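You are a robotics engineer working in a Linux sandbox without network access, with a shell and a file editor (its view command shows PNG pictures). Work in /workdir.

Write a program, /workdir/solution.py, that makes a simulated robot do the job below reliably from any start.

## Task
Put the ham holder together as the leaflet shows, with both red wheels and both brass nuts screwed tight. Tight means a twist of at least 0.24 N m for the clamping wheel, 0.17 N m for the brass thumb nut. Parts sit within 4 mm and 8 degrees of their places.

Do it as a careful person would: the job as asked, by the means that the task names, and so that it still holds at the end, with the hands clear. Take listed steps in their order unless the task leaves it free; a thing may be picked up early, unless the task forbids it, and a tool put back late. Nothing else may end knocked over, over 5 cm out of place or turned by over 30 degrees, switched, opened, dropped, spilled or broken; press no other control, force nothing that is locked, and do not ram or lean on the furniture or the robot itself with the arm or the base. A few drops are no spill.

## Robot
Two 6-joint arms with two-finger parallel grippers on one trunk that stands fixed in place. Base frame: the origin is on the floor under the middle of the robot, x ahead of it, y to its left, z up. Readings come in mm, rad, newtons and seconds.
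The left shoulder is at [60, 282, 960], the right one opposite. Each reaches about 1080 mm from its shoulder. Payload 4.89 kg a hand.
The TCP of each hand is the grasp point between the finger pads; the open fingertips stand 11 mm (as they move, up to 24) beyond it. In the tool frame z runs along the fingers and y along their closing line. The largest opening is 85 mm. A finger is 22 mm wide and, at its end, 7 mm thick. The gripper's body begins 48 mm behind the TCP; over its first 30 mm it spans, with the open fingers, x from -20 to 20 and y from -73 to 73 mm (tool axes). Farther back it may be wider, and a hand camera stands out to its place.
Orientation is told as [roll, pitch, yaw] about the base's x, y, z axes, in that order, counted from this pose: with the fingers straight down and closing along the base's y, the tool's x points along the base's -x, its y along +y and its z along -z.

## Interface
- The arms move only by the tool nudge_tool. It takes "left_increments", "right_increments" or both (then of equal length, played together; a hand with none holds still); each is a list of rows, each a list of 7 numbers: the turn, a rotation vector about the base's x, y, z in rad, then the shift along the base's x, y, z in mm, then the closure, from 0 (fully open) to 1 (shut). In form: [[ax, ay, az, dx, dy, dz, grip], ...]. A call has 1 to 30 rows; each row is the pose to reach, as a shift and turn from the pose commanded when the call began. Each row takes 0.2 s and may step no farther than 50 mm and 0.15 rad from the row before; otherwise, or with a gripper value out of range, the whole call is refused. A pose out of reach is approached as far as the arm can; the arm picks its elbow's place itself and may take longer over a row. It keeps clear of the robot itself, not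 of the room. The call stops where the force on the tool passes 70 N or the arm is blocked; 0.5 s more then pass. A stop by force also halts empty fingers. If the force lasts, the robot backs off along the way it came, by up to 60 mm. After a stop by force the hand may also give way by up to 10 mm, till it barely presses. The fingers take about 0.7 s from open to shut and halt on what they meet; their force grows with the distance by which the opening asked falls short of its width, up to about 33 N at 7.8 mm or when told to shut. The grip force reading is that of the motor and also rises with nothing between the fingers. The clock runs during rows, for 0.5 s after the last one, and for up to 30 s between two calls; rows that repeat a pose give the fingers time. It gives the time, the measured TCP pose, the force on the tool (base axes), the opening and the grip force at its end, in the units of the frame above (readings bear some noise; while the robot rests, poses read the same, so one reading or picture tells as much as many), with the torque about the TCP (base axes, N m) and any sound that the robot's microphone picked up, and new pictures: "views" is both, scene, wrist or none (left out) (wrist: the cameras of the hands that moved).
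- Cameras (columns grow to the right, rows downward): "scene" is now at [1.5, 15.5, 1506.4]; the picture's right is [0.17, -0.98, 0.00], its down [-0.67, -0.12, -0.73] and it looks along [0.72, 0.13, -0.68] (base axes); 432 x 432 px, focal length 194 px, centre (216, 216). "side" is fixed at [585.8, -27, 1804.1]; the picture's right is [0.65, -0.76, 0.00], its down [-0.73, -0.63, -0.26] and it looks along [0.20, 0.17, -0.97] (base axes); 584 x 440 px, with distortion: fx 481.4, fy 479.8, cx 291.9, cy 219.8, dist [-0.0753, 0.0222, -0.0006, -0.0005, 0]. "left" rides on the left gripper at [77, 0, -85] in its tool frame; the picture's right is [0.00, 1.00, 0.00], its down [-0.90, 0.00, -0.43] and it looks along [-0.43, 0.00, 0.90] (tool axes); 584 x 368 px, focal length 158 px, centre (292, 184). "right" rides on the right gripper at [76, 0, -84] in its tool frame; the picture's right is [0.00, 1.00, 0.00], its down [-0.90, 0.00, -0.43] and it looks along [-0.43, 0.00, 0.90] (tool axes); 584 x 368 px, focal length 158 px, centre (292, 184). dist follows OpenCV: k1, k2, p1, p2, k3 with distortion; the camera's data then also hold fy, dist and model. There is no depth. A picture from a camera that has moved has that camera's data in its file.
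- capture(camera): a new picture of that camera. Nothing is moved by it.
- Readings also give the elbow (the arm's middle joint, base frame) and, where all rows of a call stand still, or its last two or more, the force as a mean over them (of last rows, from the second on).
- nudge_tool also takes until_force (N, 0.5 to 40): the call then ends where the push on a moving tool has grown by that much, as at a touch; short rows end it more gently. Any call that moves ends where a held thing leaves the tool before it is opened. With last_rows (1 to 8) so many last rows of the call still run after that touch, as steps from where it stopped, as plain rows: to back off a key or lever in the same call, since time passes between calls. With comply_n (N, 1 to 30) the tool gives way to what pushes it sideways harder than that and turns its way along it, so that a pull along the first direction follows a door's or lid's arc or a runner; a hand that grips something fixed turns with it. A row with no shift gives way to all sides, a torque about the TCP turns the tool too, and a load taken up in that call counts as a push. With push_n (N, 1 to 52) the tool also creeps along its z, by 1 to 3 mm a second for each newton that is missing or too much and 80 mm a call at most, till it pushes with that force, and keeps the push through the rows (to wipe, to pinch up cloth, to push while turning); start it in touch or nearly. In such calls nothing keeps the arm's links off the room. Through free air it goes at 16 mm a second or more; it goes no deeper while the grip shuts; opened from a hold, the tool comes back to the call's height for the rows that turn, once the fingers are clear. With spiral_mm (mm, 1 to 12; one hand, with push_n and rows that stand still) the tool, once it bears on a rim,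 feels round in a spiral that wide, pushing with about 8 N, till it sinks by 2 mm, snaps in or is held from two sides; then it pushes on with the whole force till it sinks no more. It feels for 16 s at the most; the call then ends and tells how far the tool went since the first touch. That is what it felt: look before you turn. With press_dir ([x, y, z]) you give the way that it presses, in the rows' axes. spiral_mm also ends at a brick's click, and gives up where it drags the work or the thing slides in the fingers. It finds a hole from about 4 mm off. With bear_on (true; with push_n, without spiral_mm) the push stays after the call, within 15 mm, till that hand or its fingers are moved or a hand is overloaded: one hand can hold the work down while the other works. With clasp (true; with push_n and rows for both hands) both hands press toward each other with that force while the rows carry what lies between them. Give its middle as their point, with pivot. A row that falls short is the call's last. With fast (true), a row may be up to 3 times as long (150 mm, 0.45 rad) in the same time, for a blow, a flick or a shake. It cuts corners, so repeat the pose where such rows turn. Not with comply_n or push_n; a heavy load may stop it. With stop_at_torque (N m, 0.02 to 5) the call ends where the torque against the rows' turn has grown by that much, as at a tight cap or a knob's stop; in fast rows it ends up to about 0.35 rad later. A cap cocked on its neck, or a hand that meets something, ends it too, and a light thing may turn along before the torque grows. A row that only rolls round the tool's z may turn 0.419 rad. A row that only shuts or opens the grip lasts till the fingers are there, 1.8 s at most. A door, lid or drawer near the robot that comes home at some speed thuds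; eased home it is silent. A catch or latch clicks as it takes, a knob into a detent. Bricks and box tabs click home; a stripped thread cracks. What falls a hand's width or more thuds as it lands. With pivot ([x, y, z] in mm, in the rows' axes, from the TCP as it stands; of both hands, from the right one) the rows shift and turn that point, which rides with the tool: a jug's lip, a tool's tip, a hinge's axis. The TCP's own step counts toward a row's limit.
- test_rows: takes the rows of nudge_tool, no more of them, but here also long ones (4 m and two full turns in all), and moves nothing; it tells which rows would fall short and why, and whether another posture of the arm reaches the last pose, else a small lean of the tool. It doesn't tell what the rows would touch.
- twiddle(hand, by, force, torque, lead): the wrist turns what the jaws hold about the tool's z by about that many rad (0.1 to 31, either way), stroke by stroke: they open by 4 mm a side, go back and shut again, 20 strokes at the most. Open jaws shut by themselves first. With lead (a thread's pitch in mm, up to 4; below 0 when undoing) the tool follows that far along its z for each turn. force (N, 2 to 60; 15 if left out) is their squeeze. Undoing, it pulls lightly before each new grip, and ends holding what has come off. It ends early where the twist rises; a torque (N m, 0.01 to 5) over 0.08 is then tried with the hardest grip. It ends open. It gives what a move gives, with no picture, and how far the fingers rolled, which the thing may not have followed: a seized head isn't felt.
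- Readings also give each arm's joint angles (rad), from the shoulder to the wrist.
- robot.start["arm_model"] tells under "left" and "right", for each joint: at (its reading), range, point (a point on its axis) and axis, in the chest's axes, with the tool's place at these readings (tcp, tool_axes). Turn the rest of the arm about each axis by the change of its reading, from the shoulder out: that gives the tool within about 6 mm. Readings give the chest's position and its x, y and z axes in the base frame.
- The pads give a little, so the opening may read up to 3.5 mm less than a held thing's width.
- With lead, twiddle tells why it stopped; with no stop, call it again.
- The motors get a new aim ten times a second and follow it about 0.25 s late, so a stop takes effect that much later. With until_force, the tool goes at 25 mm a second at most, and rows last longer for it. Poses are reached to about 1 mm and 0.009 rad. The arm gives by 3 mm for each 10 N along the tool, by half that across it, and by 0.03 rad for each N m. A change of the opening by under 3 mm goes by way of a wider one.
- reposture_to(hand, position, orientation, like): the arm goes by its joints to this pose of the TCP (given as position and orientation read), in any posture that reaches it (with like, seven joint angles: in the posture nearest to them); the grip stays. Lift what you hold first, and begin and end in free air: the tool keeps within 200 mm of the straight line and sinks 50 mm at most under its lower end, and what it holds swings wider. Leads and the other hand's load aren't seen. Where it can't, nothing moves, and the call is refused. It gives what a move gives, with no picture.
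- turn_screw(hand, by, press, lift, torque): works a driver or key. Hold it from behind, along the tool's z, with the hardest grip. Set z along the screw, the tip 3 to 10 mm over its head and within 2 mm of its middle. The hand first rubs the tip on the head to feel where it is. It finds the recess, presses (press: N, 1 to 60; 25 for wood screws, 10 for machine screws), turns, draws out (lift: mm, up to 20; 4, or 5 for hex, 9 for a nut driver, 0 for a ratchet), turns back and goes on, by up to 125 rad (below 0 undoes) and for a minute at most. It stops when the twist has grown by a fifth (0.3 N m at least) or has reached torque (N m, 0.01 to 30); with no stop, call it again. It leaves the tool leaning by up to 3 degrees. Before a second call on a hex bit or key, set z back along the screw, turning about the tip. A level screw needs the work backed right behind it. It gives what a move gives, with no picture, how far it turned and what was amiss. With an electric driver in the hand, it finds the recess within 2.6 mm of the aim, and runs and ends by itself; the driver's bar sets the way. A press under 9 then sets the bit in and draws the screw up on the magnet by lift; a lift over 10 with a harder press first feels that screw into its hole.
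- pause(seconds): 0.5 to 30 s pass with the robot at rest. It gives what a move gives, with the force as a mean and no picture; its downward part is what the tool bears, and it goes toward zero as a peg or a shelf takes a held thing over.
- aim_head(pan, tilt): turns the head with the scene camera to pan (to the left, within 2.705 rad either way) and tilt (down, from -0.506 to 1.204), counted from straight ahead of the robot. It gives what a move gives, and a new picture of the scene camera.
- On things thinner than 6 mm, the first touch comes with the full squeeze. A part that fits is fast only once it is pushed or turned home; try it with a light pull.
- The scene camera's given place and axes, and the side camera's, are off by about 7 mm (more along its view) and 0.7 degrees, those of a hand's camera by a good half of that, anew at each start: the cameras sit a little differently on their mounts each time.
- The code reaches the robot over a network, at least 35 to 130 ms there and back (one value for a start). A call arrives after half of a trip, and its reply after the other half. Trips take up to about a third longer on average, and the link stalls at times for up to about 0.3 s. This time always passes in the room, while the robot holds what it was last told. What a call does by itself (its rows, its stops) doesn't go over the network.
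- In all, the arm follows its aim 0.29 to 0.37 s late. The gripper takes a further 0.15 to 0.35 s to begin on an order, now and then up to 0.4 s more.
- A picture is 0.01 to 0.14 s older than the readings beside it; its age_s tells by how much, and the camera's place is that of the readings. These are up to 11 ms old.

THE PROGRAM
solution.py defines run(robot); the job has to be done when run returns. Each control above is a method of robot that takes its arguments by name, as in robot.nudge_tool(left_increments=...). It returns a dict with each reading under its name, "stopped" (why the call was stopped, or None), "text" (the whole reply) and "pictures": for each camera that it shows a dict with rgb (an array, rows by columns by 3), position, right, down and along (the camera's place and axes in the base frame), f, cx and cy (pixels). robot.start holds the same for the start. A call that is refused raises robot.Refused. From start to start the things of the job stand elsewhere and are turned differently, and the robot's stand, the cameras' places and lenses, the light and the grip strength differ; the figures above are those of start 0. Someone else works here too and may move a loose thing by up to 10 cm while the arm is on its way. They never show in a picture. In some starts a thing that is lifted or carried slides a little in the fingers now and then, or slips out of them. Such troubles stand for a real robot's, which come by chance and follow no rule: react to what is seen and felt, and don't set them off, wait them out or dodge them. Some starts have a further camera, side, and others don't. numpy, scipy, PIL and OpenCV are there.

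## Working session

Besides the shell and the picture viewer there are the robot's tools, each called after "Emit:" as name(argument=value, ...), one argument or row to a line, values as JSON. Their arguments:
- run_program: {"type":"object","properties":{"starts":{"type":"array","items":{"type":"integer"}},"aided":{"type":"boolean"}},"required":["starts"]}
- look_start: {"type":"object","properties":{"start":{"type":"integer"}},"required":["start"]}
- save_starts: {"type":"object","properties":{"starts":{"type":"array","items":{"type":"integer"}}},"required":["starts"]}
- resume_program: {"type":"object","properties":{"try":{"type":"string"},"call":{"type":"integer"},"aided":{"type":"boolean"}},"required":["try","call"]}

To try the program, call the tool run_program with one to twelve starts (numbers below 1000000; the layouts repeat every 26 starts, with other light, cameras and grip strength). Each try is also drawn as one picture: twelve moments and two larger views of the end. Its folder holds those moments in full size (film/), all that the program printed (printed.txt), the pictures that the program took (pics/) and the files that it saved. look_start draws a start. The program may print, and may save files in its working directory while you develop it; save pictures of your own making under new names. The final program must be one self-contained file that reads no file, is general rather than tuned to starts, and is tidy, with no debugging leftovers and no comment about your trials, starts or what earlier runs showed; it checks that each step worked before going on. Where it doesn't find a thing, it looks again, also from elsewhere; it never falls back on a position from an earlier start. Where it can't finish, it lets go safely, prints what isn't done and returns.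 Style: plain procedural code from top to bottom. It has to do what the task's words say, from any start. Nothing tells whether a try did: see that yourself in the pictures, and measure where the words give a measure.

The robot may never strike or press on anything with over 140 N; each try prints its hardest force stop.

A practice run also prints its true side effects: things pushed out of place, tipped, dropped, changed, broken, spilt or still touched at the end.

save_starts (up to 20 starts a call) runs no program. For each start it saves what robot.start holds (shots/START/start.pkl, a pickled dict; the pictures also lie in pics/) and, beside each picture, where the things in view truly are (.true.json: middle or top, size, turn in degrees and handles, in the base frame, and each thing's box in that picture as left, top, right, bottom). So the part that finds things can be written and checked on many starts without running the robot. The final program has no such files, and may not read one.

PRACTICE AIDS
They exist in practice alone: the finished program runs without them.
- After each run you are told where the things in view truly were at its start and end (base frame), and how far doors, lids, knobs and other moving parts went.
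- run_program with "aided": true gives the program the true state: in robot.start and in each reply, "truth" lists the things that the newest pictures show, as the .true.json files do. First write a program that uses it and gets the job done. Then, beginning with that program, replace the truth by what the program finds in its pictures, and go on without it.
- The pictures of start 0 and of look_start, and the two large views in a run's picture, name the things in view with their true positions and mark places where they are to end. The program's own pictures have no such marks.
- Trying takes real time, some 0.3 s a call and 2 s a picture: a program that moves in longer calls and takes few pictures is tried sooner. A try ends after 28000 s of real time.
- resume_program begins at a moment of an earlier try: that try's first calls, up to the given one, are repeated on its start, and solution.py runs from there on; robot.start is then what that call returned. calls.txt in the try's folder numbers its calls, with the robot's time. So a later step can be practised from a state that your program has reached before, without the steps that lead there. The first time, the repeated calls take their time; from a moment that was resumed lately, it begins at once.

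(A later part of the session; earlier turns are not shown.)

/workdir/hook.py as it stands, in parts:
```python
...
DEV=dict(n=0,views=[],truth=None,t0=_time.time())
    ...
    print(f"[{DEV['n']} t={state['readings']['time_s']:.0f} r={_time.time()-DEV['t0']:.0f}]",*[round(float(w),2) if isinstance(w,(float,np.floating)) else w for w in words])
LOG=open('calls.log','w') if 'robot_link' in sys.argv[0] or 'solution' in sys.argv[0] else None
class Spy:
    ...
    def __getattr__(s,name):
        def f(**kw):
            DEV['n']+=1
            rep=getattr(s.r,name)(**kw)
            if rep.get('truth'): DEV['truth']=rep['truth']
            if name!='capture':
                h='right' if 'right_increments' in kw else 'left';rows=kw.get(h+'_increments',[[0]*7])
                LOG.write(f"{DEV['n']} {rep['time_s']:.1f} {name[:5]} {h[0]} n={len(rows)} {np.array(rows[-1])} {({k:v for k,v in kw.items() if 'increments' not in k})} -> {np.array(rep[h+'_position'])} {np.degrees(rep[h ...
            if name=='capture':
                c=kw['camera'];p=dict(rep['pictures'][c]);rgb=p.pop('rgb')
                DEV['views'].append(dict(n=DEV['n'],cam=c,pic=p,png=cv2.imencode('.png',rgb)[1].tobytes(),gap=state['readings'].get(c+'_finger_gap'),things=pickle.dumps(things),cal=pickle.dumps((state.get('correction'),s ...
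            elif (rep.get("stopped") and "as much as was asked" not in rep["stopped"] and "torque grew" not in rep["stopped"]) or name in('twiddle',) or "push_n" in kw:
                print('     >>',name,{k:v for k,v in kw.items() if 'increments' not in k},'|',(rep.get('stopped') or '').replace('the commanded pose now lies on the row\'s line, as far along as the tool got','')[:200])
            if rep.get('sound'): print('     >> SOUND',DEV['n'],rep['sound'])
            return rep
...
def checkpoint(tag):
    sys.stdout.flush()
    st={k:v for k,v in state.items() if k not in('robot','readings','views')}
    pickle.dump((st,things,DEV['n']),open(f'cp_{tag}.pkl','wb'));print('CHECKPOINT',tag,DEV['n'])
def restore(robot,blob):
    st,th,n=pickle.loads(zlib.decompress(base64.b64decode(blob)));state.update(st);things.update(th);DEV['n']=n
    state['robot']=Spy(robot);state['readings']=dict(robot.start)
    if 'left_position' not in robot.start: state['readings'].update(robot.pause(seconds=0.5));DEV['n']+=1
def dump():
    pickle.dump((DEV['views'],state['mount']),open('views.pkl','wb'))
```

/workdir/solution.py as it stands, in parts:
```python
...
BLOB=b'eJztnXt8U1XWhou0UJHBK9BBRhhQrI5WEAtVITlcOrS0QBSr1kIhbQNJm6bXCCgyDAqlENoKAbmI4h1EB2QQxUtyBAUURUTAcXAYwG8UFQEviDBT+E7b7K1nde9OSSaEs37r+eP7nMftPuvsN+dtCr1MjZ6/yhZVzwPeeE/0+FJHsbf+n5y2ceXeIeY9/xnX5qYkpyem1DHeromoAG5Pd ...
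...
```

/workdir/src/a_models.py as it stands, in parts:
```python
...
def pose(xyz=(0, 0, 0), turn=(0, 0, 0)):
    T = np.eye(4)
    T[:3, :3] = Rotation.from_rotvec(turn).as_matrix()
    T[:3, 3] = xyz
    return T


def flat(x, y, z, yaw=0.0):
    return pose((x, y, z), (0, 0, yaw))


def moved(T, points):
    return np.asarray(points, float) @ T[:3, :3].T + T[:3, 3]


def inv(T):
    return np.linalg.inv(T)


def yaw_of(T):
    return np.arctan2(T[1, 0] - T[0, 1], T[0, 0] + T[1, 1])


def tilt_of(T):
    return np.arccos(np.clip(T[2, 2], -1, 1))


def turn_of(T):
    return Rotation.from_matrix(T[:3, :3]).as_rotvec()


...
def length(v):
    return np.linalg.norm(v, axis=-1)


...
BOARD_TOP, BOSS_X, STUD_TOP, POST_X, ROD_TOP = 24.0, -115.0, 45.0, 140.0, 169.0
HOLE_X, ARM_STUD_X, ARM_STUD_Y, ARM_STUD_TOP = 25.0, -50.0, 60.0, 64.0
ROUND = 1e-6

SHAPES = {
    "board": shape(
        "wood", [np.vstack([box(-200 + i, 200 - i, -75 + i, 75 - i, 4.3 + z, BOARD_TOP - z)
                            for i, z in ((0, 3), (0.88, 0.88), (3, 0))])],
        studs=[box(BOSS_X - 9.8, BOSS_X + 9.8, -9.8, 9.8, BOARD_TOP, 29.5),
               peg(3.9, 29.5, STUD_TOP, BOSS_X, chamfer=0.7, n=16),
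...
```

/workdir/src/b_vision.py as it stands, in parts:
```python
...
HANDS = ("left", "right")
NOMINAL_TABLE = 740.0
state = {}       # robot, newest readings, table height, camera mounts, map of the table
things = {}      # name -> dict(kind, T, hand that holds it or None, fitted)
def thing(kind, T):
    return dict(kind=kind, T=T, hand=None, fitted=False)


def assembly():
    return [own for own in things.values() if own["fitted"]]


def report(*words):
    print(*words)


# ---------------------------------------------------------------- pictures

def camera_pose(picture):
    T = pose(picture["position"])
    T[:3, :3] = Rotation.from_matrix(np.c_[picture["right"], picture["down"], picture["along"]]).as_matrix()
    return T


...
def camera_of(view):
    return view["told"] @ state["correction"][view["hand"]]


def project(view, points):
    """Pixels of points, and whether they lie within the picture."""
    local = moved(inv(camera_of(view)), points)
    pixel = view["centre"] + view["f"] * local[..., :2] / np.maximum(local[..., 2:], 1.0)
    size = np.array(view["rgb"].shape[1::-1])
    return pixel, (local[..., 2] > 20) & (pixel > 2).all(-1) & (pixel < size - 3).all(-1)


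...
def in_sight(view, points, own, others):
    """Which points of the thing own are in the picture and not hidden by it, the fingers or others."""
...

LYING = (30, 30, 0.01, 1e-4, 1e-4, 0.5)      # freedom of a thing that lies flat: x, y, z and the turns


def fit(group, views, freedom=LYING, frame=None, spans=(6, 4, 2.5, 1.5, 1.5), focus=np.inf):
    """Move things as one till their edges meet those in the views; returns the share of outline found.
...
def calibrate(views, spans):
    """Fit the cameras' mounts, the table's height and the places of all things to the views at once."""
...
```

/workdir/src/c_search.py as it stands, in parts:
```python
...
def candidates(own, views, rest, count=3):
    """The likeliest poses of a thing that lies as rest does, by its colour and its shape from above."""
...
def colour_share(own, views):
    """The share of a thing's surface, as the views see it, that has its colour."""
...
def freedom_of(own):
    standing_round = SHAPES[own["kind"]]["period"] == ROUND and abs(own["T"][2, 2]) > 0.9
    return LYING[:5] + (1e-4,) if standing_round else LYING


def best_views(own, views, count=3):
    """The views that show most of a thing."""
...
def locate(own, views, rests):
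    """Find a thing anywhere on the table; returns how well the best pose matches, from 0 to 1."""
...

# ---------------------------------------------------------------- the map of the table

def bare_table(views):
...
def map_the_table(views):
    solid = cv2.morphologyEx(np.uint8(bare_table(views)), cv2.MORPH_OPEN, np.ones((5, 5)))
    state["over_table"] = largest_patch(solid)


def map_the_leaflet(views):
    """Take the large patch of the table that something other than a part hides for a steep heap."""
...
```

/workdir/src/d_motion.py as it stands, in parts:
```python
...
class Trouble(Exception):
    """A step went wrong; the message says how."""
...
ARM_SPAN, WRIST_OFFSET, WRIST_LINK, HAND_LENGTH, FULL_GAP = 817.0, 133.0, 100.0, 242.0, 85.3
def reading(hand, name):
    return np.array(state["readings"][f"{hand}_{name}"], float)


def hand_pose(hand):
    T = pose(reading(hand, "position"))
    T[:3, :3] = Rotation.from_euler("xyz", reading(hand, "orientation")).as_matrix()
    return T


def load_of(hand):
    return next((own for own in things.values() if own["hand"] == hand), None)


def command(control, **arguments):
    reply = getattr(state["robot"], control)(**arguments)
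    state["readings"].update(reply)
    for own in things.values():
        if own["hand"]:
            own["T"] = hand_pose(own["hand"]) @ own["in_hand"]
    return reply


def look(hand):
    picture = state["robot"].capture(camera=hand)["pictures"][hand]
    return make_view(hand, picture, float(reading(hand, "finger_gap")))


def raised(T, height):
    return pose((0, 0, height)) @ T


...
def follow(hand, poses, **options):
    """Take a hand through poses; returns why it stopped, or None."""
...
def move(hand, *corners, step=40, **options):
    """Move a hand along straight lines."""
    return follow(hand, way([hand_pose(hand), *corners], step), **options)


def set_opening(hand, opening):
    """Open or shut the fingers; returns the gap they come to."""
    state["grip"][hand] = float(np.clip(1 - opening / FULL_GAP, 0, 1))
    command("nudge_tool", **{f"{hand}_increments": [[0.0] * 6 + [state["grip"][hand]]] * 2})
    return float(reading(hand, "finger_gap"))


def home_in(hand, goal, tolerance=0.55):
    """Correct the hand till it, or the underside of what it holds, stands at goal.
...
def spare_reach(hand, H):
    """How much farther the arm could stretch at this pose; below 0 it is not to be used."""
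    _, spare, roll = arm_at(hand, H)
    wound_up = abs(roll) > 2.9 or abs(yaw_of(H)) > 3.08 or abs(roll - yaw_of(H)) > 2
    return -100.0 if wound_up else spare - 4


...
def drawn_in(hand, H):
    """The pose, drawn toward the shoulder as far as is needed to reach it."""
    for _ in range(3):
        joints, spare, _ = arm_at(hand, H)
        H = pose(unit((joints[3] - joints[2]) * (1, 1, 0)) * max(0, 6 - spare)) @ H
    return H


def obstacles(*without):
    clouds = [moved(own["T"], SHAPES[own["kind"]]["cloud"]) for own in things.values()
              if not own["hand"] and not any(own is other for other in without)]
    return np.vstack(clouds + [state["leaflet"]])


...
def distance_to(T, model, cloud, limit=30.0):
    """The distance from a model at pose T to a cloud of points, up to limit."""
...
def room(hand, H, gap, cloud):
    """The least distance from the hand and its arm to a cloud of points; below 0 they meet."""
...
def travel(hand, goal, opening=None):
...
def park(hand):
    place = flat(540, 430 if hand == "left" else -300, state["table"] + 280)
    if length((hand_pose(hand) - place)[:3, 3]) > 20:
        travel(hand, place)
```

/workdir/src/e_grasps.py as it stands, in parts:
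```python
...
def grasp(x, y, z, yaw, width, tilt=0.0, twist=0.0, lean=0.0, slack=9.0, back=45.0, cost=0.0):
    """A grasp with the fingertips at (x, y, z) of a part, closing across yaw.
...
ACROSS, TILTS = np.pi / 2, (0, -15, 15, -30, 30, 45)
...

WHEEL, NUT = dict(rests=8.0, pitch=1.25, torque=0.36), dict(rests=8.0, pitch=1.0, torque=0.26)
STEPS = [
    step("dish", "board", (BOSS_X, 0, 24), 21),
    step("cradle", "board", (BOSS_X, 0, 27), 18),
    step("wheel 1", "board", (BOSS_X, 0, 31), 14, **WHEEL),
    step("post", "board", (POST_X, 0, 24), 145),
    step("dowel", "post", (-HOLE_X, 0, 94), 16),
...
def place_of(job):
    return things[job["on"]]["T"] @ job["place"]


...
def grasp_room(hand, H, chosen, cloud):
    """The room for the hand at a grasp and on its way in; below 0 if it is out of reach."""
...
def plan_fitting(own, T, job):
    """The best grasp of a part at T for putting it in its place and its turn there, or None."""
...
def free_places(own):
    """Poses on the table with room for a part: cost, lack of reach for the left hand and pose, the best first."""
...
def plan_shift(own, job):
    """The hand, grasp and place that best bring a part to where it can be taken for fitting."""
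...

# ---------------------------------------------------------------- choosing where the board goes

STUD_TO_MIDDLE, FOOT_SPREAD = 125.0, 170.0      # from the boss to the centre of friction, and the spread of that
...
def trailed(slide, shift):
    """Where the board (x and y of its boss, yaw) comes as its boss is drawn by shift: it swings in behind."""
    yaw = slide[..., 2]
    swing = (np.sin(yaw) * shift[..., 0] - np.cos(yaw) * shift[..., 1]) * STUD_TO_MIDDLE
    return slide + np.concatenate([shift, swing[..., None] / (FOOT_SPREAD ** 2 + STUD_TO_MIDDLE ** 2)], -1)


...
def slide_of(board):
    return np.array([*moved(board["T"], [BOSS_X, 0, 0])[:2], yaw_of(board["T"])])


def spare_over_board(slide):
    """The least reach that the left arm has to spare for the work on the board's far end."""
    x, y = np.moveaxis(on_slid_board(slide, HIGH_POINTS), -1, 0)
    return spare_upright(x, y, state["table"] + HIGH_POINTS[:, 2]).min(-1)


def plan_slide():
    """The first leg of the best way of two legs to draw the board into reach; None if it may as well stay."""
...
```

```bash
cd /workdir; cp -r src src_v1; cat > src/f_steps.py <<'E'


# ---------------------------------------------------------------- taking and putting down

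IN_FINGERS = (3, 0.3, 3, 0.003, 0.1, 0.005)      # freedom of a held part, in the hand's frame
STEADY = (1, 0.3, 1e-3, 1e-5, 1e-5, 0.002)       # the same, if it has neither sunk nor swung


def confirm(own, view):
    """Fit a loose part to a close view, and make sure that it is about where it was."""
    before = own["T"]
    quality = fit([own], [view], freedom_of(own))
    trace("  seen", quality, (own["T"] - before)[:3, 3], colour_share(own, [view]))
    if quality < 0.5 or length((own["T"] - before)[:3, 3]) > 8:
        own["T"] = before
        raise Trouble("it is not where it was")
    if own["kind"] == "post":
        seen = own["T"]
        own["T"] = seen @ flat(0, 0, 0, np.pi)
        other = fit([own], [view], spans=(1.5,))
        trace("  flipped", other)
        if other > quality + 0.03:
            raise Trouble("its holes lie the other way round")
        own["T"] = seen
    review([view])


def take(hand, own, chosen):
    """Grasp a part where a last look shows it to be."""
    travel(hand, own["T"] @ chosen["take"] @ chosen["back"], chosen["opening"])
    confirm(own, look(hand))
    goal = own["T"] @ chosen["take"]
    if room(hand, goal, chosen["opening"], obstacles(own)) < 0.5:
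        raise Trouble("something is in the way of the fingers")
    home_in(hand, goal @ chosen["back"], 1.2)
    if move(hand, goal, step=8, until_force=5):
        raise Trouble("the fingers met something")
    home_in(hand, goal, 0.7)
    gap = set_opening(hand, 0)
    here = hand_pose(hand)
    trace("  gap", gap, reading(hand, "grip_force"), reading(hand, "ft_force"))
    if not -3.5 < gap - chosen["width"] < 3:
        raise Trouble("the fingers did not get it")
    slide = (inv(here) @ goal)[0, 3] * (not chosen["twist"])
    T = here @ flat(slide, 0, 0) @ inv(chosen["hold"])
    own["T"] = before = flat(T[0, 3], T[1, 3], own["T"][2, 3], yaw_of(T))
    quality = fit([own], [look(hand)], freedom_of(own), spans=(6, 4, 2.5, 1.5) if chosen["twist"] else (3, 2, 1.5))
    trace("  in fingers", quality, (own["T"] - before)[:3, 3], np.degrees(yaw_of(own["T"] @ inv(before))))
    if quality < 0.45:
        raise Trouble("it does not sit in the fingers as it should")
    own.update(hand=hand, in_hand=inv(here) @ own["T"], gap=gap, grasp=chosen, quality=quality)


def check_hold(own, view):
    """Find how a part sits in the fingers now; returns how far any of it has moved in them."""
    before, here = own["T"], hand_pose(own["hand"])
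    corners = SHAPES[own["kind"]]["corners"]
    steady_quality = fit([own], [view], STEADY, flat(*here[:3, 3], yaw_of(here)), spans=(2.5, 1.5))
    steady, own["T"] = own["T"], before
    quality = fit([own], [view], IN_FINGERS, here, spans=(4, 2.5, 1.5, 1.5))
    if max(quality, steady_quality) < 0.8 * own["quality"]:
        fits = [(quality + 0.05, own["T"])]
        for x, z, swing in product((-5, 0, 5), (0, -6), (-0.2, 0, 0.2)):
            own["T"] = here @ pose((x, 0, z), (0, swing, 0)) @ inv(here) @ before
            fits.append((fit([own], [view], IN_FINGERS, here, spans=(6, 4, 2.5, 1.5)), own["T"]))
        quality, own["T"] = max(fits, key=lambda f: f[0])
    apart = length(moved(own["T"], corners) - moved(steady, corners)).max()
    trace("  hold", steady_quality, (inv(here) @ steady @ inv(before) @ here)[:2, 3], "free", quality, apart, (inv(here) @ own["T"] @ inv(before) @ here)[:3, 3], np.degrees(turn_of(inv(here) @ own["T"] @ inv(before) @ here))[1], reading(own["hand"], "finger_gap"))
    if apart < 2.2 or quality < steady_quality:
        own["T"] = steady
    own["in_hand"] = inv(here) @ own["T"]
    if max(quality, steady_quality) < 0.35:
        raise Trouble("it cannot be made out in the fingers")
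    return length(moved(own["T"], corners) - moved(before, corners)).max()


def holding_at(own, T):
    """The pose of the hand that has the part it holds at T."""
    return T @ inv(own["in_hand"])


def let_go(own):
    """Open the fingers and draw them back; returns a view from there."""
    hand, own["hand"] = own["hand"], None
    set_opening(hand, own["grasp"]["opening"])
    move(hand, drawn_in(hand, hand_pose(hand) @ own["grasp"]["back"]), step=15)
    return look(hand)


def put_down(own, T):
    """Set a held part on the table."""
    hand = own["hand"]
    travel(hand, holding_at(own, raised(T, 14)))
    view = look(hand)
    check_hold(own, view)
    review([view])
    if distance_to(T, SHAPES[own["kind"]], obstacles()) < 3:
        raise Trouble("its spot on the table is taken")
    move(hand, holding_at(own, raised(T, 5)), step=5, until_force=4)
    move(hand, holding_at(own, raised(T, -3)), step=1.5, until_force=3)
    trace("  down", (own["T"] - T)[:3, 3])
    own["T"] = flat(*own["T"][:2, 3], T[2, 3], yaw_of(own["T"]))
    confirm(own, let_go(own))


# ---------------------------------------------------------------- seating a part on its pins

def refit_assembly(view, about):
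    """Bring the assembly into line with a view, above all near the pose about."""
    T0 = things["board"]["T"]  # dev
    quality = fit(assembly(), [view], (0.5, 0.5, 1e-3, 1e-5, 1e-5, 0.003), pose(about[:3, 3]), (3, 2, 1.5), focus=60)
    trace("  assembly", quality, (things["board"]["T"] @ inv(T0) @ about - about)[:3, 3], np.degrees(yaw_of(things["board"]["T"] @ inv(T0))))
    if quality < 0.5:
        things["board"]["astray"] = True
        raise Trouble("the board is not where it was")


def height_of(own, job):
    return own["T"][2, 3] - place_of(job)[2, 3]


def swung(own, offset, swing):
    """The pose of the hand that has its part shifted by offset and swung about its main pin."""
    axis = moved(own["T"], [HOLE_X * (own["kind"] in ("post", "arm")), 0, 0])
    return flat(*(axis + offset), swing) @ pose(-axis) @ hand_pose("left")


def work_loose(own, attempt):
    """Free a caught edge: by turns, ease the part up and a little aside, or circle it under a light press."""
    radius, swing = 0.8 + 0.05 * attempt, 0.01 + 0.003 * attempt
    if attempt % 2:
        a = 1.2 * attempt
        aside = swung(own, (radius * np.cos(a), radius * np.sin(a), 3), swing * np.sin(attempt * np.pi / 2))
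        move("left", raised(hand_pose("left"), 3), aside, step=5)
    else:
        follow("left", [swung(own, (radius * np.cos(a), radius * np.sin(a), -1.5), swing * np.sin(2 * a))
                        for a in np.arange(1, 13) * np.pi / 6] + [swung(own, (0, 0, -1.5), 0)])


def slide_down(own, job, free):
    """Lower a part along its pins till it bears, giving way to their push."""
    caught = 0
    while caught < 10:
        above, push = height_of(own, job) - job["rests"], felt("left") - free
        trace("  push", above, push)
        give = pose((*np.clip(0.12 * push[:2], -1, 1), 0)) @ hand_pose("left")
        if above > 7:
            if not move("left", raised(give, -min(above - 4.5, 50)), step=3, until_force=7 + caught / 2):
                continue
        else:
            stopped = move("left", raised(give, -above - 4), step=1.2, until_force=5 + caught / 2)
            trace("  bears", bool(stopped), (own["T"] - place_of(job))[:3, 3])
            if height_of(own, job) - job["rests"] < 1.2 + 0.1 * caught:
                return
        caught += 1
        work_loose(own, caught)
        if caught % 3 == 0:
            check_hold(own, look("left"))
    raise Trouble("it sticks on its pin")


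def seat(own, job, turn):
    """Put a held part over its pins and lower it till it bears."""
    def aim(height):
        return holding_at(own, place_of(job) @ flat(0, 0, height, turn))

    travel("left", aim(job["entry"] + 10))
    for _ in range(3):
        free, view = felt("left"), look("left")
        check_hold(own, view)
        refit_assembly(view, raised(place_of(job), job["entry"]))
        if job["on"] != "board":
            fit([things[job["on"]]], [view], PLAY, spans=(2.5, 1.5))
        if min(spare_reach("left", aim(h)) for h in (0, job["entry"] + 3)) < -3 or tilt_of(own["in_hand"] @ own["grasp"]["hold"]) > 0.15:
            raise Trouble("it has shifted too far in the fingers")
        home_in("left", aim(job["entry"] + 2.5))
        trace("  hover", (own["T"] - place_of(job))[:3, 3], np.degrees(turn_of(own["T"] @ inv(place_of(job) @ flat(0, 0, 0, turn)))))
        drop = height_of(own, job) - job["entry"] + 4
        if move("left", raised(hand_pose("left"), -drop), step=1, until_force=3) \
                and height_of(own, job) > job["entry"] - 2.5:
            trace("  blocked", (own["T"] - place_of(job))[:3, 3])
            command("nudge_tool", left_increments=[[0.0] * 6 + [1.0]] * 2, push_n=8, spiral_mm=4, press_dir=[0, 0, -1])
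        shift = check_hold(own, look("left"))
        trace("  entered", (own["T"] - place_of(job))[:3, 3], shift)
        if height_of(own, job) < job["entry"] - 2 and shift < 3:
            return slide_down(own, job, free)
        move("left", raised(hand_pose("left"), job["entry"] + 8 - height_of(own, job)), step=4)
    raise Trouble("it does not go over its pin")


# ---------------------------------------------------------------- screwing

ROLL_LIMIT, ROLL_STEP = 2.85, 0.41


def wrist_roll():
    return reading("left", "joint angles")[-1]


def roll(by, sink=0.0, rate=ROLL_STEP, **options):
    """Set the fingers, then turn the left hand about its axis; by is counted anticlockwise from above."""
    n, axis, grip = int(abs(by) / rate) + 1, hand_pose("left")[:3, 2], state["grip"]["left"]
    rows = [[*(axis * by * k / n).tolist(), 0.0, 0.0, float(-sink * k / n), grip] for k in range(n + 1)]
    return command("nudge_tool", left_increments=rows, **options)["stopped"]


def twist_home(job):
    """Turn on in small steps from where a stroke met resistance; returns the twist once it is ample, else None.

    The pads slip over the knurl's ridges and pass on their full torque only as they meet a flat, so a
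    weak grip is asked for less with each ridge. The thread is so stiff that the least turn back undoes it.
    """
    slipped = 0
    while wrist_roll() > -ROLL_LIMIT - 0.15:
        roll(-0.03)
        wanted = job["torque"] * max(1.2, 1.7 - 0.012 * slipped)
        twists = [reading("left", "torque")[2]]
        while len(twists) < 3 and np.mean(twists) > 0.9 * wanted:
            twists.append(felt("left")[5])
        trace("  twist", np.array(twists), wanted, wrist_roll(), reading("left", "finger_gap"))
        if np.mean(twists) > wanted:
            return np.mean(twists)
        slipped += twists[0] > 0.5 * job["torque"]
    return None


def screw_down(own, job):
    """Turn a wheel or nut down its thread, stroke by stroke, till it is tight; returns a view from above it."""
    chosen, lead = own["grasp"], job["pitch"] / (2 * np.pi)
    own.update(hand=None, to_turn=own.get("to_turn", job["rests"] / lead))
    for _ in range(14):
        state["grip"]["left"] = 1 - chosen["opening"] / FULL_GAP
        roll(ROLL_LIMIT - wrist_roll())
        here = hand_pose("left")
        error = moved(place_of(job), [0, 0, max(0, own["to_turn"] * lead) + chosen["hold"][2, 3]]) - here[:3, 3]
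        lean = turn_of(flat(0, 0, 0, yaw_of(here)) @ inv(here))
        command("nudge_tool", left_increments=[[*lean.tolist(), *error.tolist(), state["grip"]["left"]]])
        state["grip"]["left"], before = 1.0, wrist_roll()
        last = own["to_turn"] < 2.5
        by = 2.8 if last else min(ROLL_LIMIT + before, own["to_turn"] - 1)
        stopped = roll(-by, min(by, max(0, own["to_turn"])) * lead, 0.1 if last else ROLL_STEP, stop_at_torque=0.14)
        trace("  stroke", own["to_turn"] - before + wrist_roll(), bool(stopped), error, reading("left", "ft_force"), reading("left", "torque"), reading("left", "finger_gap"))
        if abs(reading("left", "finger_gap") - chosen["width"]) > 3.5:
            raise Trouble("it has gone from its thread")
        own["to_turn"] -= before - wrist_roll()
        own["twist"] = twist_home(job) if stopped else None
        if own["twist"]:
            break
    else:
        raise Trouble("it does not come tight")
    set_opening("left", chosen["opening"])
    move("left", drawn_in("left", hand_pose("left") @ chosen["back"]), step=15)
    roll(-wrist_roll())
    return look("left")


# ---------------------------------------------------------------- sliding the board

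def carry_along(before):
    """Move what is fitted to the board as the board has moved from the pose before."""
    board = things["board"]
    for own in assembly():
        if own is not board:
            own["T"] = board["T"] @ inv(before) @ own["T"]


def slide_board():
    """Draw the board by the stud on its boss to where the left hand reaches all of it."""
    board, hold = things["board"], grasp(BOSS_X, 0, 33.5, ACROSS, 8, slack=8, back=35)
    holding = False
    for _ in range(10):
        leg = plan_slide()
        if leg is None:
            break
        if not holding:
            travel("left", board["T"] @ hold["hold"] @ hold["back"], hold["opening"])
            refit_assembly(look("left"), board["T"] @ flat(BOSS_X, 0, STUD_TOP))
            if move("left", board["T"] @ hold["hold"], step=8, until_force=5):
                raise Trouble("the fingers met something")
            home_in("left", board["T"] @ hold["hold"], 1.2)
            holding = 4 < set_opening("left", 0) < 11
            if not holding:
                raise Trouble("the fingers did not get the board's stud")
        leg = leg * min(1, 90 / length(leg))
        before, slide = board["T"], slide_of(board)
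        for _ in range(8):
            slide = trailed(slide, leg / 8)
        T = flat(*slide[:2], before[2, 3], slide[2]) @ flat(-BOSS_X, 0, 0)
        stopped = move("left", T @ hold["hold"], step=12)
        board["T"] = pose((hand_pose("left") - T @ hold["hold"])[:3, 3] * (1, 1, 0)) @ T
        carry_along(before)
        before, view = board["T"], look("left")
        quality = fit([board], [view], (2, 2, 1e-3, 1e-5, 1e-5, 0.1), before @ flat(BOSS_X, 0, 0), (10, 8, 6, 4, 2.5, 1.5))
        carry_along(before)
        trace("  slid", leg, stopped, quality, slide_of(board)[:2] - slide[:2], np.degrees(slide_of(board)[2] - slide[2]), reading("left", "ft_force"), reading("left", "finger_gap"), spare_over_board(slide_of(board)))
        if stopped or quality < 0.5:
            board["astray"] = True
            raise Trouble("the board did not follow")
        review([view])
    if holding:
        set_opening("left", hold["opening"])
        move("left", hand_pose("left") @ hold["back"], step=15)
        refit_assembly(look("left"), board["T"] @ flat(BOSS_X, 0, STUD_TOP))
E
cat > src/g_run.py <<'E'


# ---------------------------------------------------------------- looking round

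SEARCH_ORDER = ("board", "dish", "holder", "arm", "post", "saddle", "cradle", "bar", "wheel 1", "wheel 2",
                "nut 1", "nut 2")
# Hand, x, y, yaw, roll and pitch. The slanted views tell the table's height from the cameras'.
LOOKOUTS = (("right", 760, -260, -0.8, -0.3, 0), ("right", 940, -130, 0, 0, -0.4), ("right", 780, -20, 0.9, 0.3, 0),
            ("left", 780, 120, -0.9, -0.3, 0), ("left", 930, 220, 0, 0, -0.4), ("left", 700, 300, 0.3, 0, 0.2),
            ("left", 930, 500, 0, 0, -0.4), ("left", 780, 620, 0.9, 0.3, 0))


def view_from(hand, H):
    """A view from the pose H, or from above it if there is no room."""
    park("right" if hand == "left" else "left")
    H = drawn_in(hand, H)
    while room(hand, H, FULL_GAP, obstacles()) < 25 and H[2, 3] < state["table"] + 330:
        H = drawn_in(hand, raised(H, 15) @ flat(-6, 0, 0))
    travel(hand, H, FULL_GAP)
    felt(hand)
    return look(hand)


def views_all_over():
    return [view_from(hand, pose((x, y, NOMINAL_TABLE + 220), (roll, pitch, 0)) @ flat(0, 0, 0, yaw))
            for hand, x, y, yaw, roll, pitch in LOOKOUTS]


def views_over(point):
    """Two views from above a point of the table, by the nearer hand."""
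    return [view_from("left" if point[1] > 0 else "right",
                      pose((point[0], point[1] + 45 * side, state["table"] + 190), (0, -0.2, 0))
                      @ flat(0, 0, 0, 0.6 * side)) for side in (1, -1)]


def survey():
    """Look over the whole table, find all parts and calibrate the hand cameras on them."""
    views = views_all_over()
    map_the_table(views)
    for name in SEARCH_ORDER:
        own = thing(name.split()[0], np.eye(4))
        own["T"] = candidates(own, views, flat(0, 0, state["table"]), 1)[0][1]
        things[name] = own
    calibrate(views, (8, 6, 4, 2.5, 1.5))
    for name in SEARCH_ORDER:
        quality = locate(things[name], views, [flat(0, 0, state["table"])])
        things[name]["astray"] = quality < FOUND
        trace(name, quality, things[name]["T"][:2, 3])
    map_the_table(views)
    map_the_leaflet(views)
    things["dowel"] = thing("dowel", raised(things["holder"]["T"], DOWEL_IN_HOLDER))
    for yaw in (2.2, 0, -2.2):
        H = flat(*things["holder"]["T"][:2, 3], state["table"] + 105, yaw) @ pose((40, 0, 0), (0, -0.2, 0))
        if room("left", H, FULL_GAP, obstacles()) > 25:
            views.append(view_from("left", H))
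    calibrate(views, (4, 2.5, 1.5, 1.5))
    things["dowel"]["T"] = raised(things["holder"]["T"], DOWEL_IN_HOLDER)
    things["board"]["fitted"] = True
    trace("calibrated", state["table"], state["correction"]["left"][:3, 3], np.degrees(turn_of(state["correction"]["left"])))


def find_again(own):
    """Look for a thing round where it was, then all over the table."""
    for views in (lambda: views_over(own["T"][:3, 3]), views_all_over):
        own["astray"] = True
        review(views())
        if not own["astray"]:
            return
    raise Trouble(f"the {own['kind']} is nowhere to be seen")


# ---------------------------------------------------------------- the job

def bring_within_reach(own, job):
    """Move a part on the table till the left hand can take it for fitting; returns that grasp and its turn."""
    for _ in range(4):
        plan = plan_fitting(own, own["T"], job)
        if plan:
            park("right")
            return plan
        hand, chosen, T = plan_shift(own, job)
        trace(" shift", hand, own["T"][:2, 3], T[:2, 3], np.degrees([tilt_of(chosen["take"]), chosen["twist"]]))
        park("right" if hand == "left" else "left")
        take(hand, own, chosen)
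        put_down(own, T)
    raise Trouble("it cannot be brought within reach")


def inspect_rod():
    rod = things["board"]["T"] @ flat(POST_X, 0, ROD_TOP)
    park("right")
    travel("left", drawn_in("left", rod @ flat(-5, 0, 45, np.pi)))
    felt("left")
    refit_assembly(look("left"), rod)


def fit_part(job):
    """Fetch a part, put it in its place and see that it is there."""
    own = things[job["name"]]
    chosen, turn = bring_within_reach(own, job)
    take("left", own, chosen)
    seat(own, job, turn)
    view = screw_down(own, job) if job["pitch"] else let_go(own)
    goal = own["T"] = place_of(job) @ flat(0, 0, 0, turn)
    refit_assembly(view, goal)
    goal = own["T"] = place_of(job) @ flat(0, 0, 0, turn)
    quality = fit([own], [view], freedom_of(own), spans=(4, 2.5, 1.5, 1.5))
    trace("  placed", quality, (own["T"] - goal)[:3, 3], np.degrees(yaw_of(own["T"] @ inv(goal))))
    if quality < 0.4 or length((own["T"] - goal)[:3, 3]) > 3.5 or abs(yaw_of(own["T"] @ inv(goal))) > 0.12:
        raise Trouble("it is not in its place")
    own["fitted"] = True


def free_the_hands(job):
    """Set down what a hand still holds, open the fingers and lift them clear."""
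    for hand in HANDS:
        own = load_of(hand)
        if own:
            if length((own["T"] - place_of(job))[:2, 3]) < 15 and height_of(own, job) < job["entry"] + 8:
                move(hand, raised(hand_pose(hand), job["entry"] + 10 - height_of(own, job)), step=3, until_force=15)
            put_down(own, plan_put_down(own))
        elif reading(hand, "position")[2] < state["table"] + 260:
            if state["grip"][hand] == 1:
                set_opening(hand, reading(hand, "finger_gap") + 12)
            move(hand, drawn_in(hand, hand_pose(hand) @ flat(0, 0, 40)), step=8, until_force=10)


def do_step(job):
    """Work at a step of the leaflet till it is done; after a trouble, free the hands and look again."""
    own, troubled = things[job["name"]], False
    for _ in range(8):
        trace(job["name"])
        try:
            if troubled:
                free_the_hands(job)
                own["astray"] = True
            for other in things.values():
                if other["astray"]:
                    find_again(other)
            if job["name"] == "wheel 1":
                slide_board()
            if job["name"] == "post":
                inspect_rod()
            return fit_part(job)
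        except Trouble as trouble:
            print(f"{job['name']}: {trouble}")
            trace(f"TROUBLE {job['name']}: {trouble}")
            troubled = True
    raise Trouble(f"the {job['name']} could not be fitted")


def begin(robot):
    state.update(robot=robot, readings=dict(robot.start), grip={hand: 0.0 for hand in HANDS}, blue={},
                 table=NOMINAL_TABLE, correction={hand: np.eye(4) for hand in HANDS}, leaflet=np.zeros((0, 3)))
    state["mount"] = {hand: inv(hand_pose(hand)) @ camera_pose(robot.start["pictures"][hand]) for hand in HANDS}
    things.clear()
E
python3 - <<'E'
import re
def sub(f,a,b):
    s=open(f).read();assert a in s,(f,a);open(f,'w').write(s.replace(a,b))
sub('src/b_vision.py','return dict(kind=kind, T=T, hand=None, fitted=False)','return dict(kind=kind, T=T, hand=None, fitted=False, astray=False)')
sub('src/b_vision.py','''def report(*words):
    print(*words)


''','')
sub('src/b_vision.py','''LYING = (30, 30, 0.01, 1e-4, 1e-4, 0.5)      # freedom of a thing that lies flat: x, y, z and the turns
''','''LYING = (30, 30, 0.01, 1e-4, 1e-4, 0.5)      # freedom of a thing that lies flat: x, y, z and the turns
PLAY = (0.4, 0.4, 1e-3, 1e-5, 1e-5, 0.008)   # that of a part on its pins
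''')
sub('src/a_models.py','ROUND = 1e-6','DOWEL_IN_HOLDER, ROUND = 4.0, 1e-6')
sub('src/d_motion.py','''            own["T"] = hand_pose(own["hand"]) @ own["in_hand"]
    return reply
''','''            own["T"] = hand_pose(own["hand"]) @ own["in_hand"]
            if "left the tool" in (reply["stopped"] or "") or reading(own["hand"], "finger_gap") < own["gap"] - 4:
                own.update(hand=None, astray=True, T=flat(*own["T"][:2, 3], state["table"], yaw_of(own["T"])))
                raise Trouble("it has slipped out of the fingers")
    return reply


def felt(hand):
    """The force and torque on a hand at rest."""
    command("pause", seconds=0.5)
    return np.r_[reading(hand, "ft_force"), reading(hand, "torque")]
''')
sub('src/e_grasps.py','dict(rests=8.0, pitch=1.25, torque=0.36), dict(rests=8.0, pitch=1.0, torque=0.26)','dict(rests=7.5, pitch=1.25, torque=0.24), dict(rests=6.0, pitch=1.0, torque=0.17)')
sub('src/e_grasps.py','''# ---------------------------------------------------------------- choosing where the board goes
''','''def plan_put_down(own):
    """The best place on the table for a part that a hand holds."""
    cloud = obstacles()
    for _, _, T in free_places(own):
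        if grasp_room(own["hand"], T @ inv(own["in_hand"]), own["grasp"], cloud) > 6:
            return T
    raise Trouble("there is no room to set it down")


# ---------------------------------------------------------------- choosing where the board goes
''')
sub('src/c_search.py','''# ---------------------------------------------------------------- the map of the table
''','''FOUND = 0.65


def shown_well(own, view):
    """Whether a view shows most of a thing from near by."""
    skin = SHAPES[own["kind"]]["skin"]
    points = moved(own["T"], skin[::len(skin) // 60 + 1, :3])
    near = length(camera_of(view)[:3, 3] - own["T"][:3, 3]) < 380
    return near and in_sight(view, points, own, things.values()).mean() > 0.3 and project(view, points)[1].mean() > 0.9


def search(own, views):
    """Find a thing that has gone astray; whatever sits on or in it has gone with it."""
    before, dowel = own["T"], things["dowel"]
    riders = [o for o in things.values() if o is not own and (o["fitted"] and own["kind"] == "board"
              or o is dowel and own["kind"] == "holder" and length((dowel["T"] - before)[:3, 3]) < 8)]
    if own is dowel:
        own["T"] = raised(things["holder"]["T"], DOWEL_IN_HOLDER)
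        quality = fit([own], best_views(own, views), freedom_of(own), spans=(3, 2, 1.5)) + 0.2
    else:
        quality = locate(own, views, [flat(0, 0, state["table"])])
    trace("  search", own["kind"], quality, before[:3, 3], own["T"][:3, 3])
    own["astray"] = quality < FOUND
    if own["astray"]:
        own["T"] = before
    for rider in riders:
        rider["T"] = own["T"] @ inv(before) @ rider["T"]


def review(views):
    """Check the loose things that the views show well, and search the views for those that are gone."""
    for own in things.values():
        if not (own["hand"] or own["fitted"] or own["astray"] or own["kind"] == "dowel"):
            showing, before = [view for view in views if shown_well(own, view)], own["T"]
            if showing:
                quality = fit([own], best_views(own, showing, 2), freedom_of(own), spans=(3, 1.5))
                own.update(astray=quality < 0.4, T=before)
                if quality < 0.6: trace("  review", own["kind"], quality)
    for own in things.values():
        if own["astray"] and not own["hand"]:
            search(own, views)


# ---------------------------------------------------------------- the map of the table
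''')
s=open('hook.py').read()
s=s.replace('''def report(*words):
    print(f"[{DEV['n']} t={state['readings']['time_s']:.0f} r={_time.time()-DEV['t0']:.0f}]",*[round(float(w),2) if isinstance(w,(float,np.floating)) else w for w in words])''','''def trace(*words):
    print(f"[{DEV['n']} t={state['readings']['time_s']:.0f} r={_time.time()-DEV['t0']:.0f}]",*[round(float(w),2) if isinstance(w,(float,np.floating)) else w for w in words],file=TRACE,flush=True)
report=trace''')
s=s.replace("LOG=open('calls.log','w') if 'robot_link' in sys.argv[0] or 'solution' in sys.argv[0] else None","LOG=open('calls.log','w');TRACE=open('trace.txt','w')")
s=s.replace("along as the tool got','')[:200])","along as the tool got','')[:200],file=TRACE)").replace("DEV['n'],rep['sound'])","DEV['n'],rep['sound'],file=TRACE)").replace("print('CHECKPOINT',tag,DEV['n'])","trace('CHECKPOINT',tag,DEV['n'])")
open('hook.py','w').write(s)
E
cat >> dev.py <<'E'
def trace(*w): print(*w)
E
cat > x5.py <<'E'
def run(robot):
    try:
        if BLOB: restore(robot,BLOB)
        else:
            begin(Spy(robot));survey();checkpoint('0')
        for k,job in enumerate(STEPS):
            if not things[job['name']]['fitted']:
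                do_step(job);checkpoint(str(k+1))
        park("left");print("ALL DONE",[round(t['twist'],2) for t in things.values() if 'twist' in t])
    except Exception as e:
        import traceback;traceback.print_exc(file=TRACE);print('FAILED',repr(e))
    finally: dump();TRACE.flush()
E
cat xc.py; python3 build.py x5.py; timeout 500 python3 t9.py 0 3 16 21 2>&1 | cut -c1-250
```

```text
1654 lines
0 34 slide n=5 376mm 9deg spare 13; post:r t30->(862,66) arm:r t0->(700,-204)
3 33 slide n=3 191mm 2deg spare 13; post:r t30->(862,84) arm:r t0->(736,-168) wheel 2:l t40->(700,408)
16 37 slide n=5 382mm 9deg spare 10; post:r t15->(844,48) wheel 2:l t40->(718,444) saddle:l t0->(736,-60)
21 36 slide n=4 261mm 14deg spare 14; post:r t15->(862,84) arm:r t0->(736,-150) wheel 2:l t20->(718,390)
```

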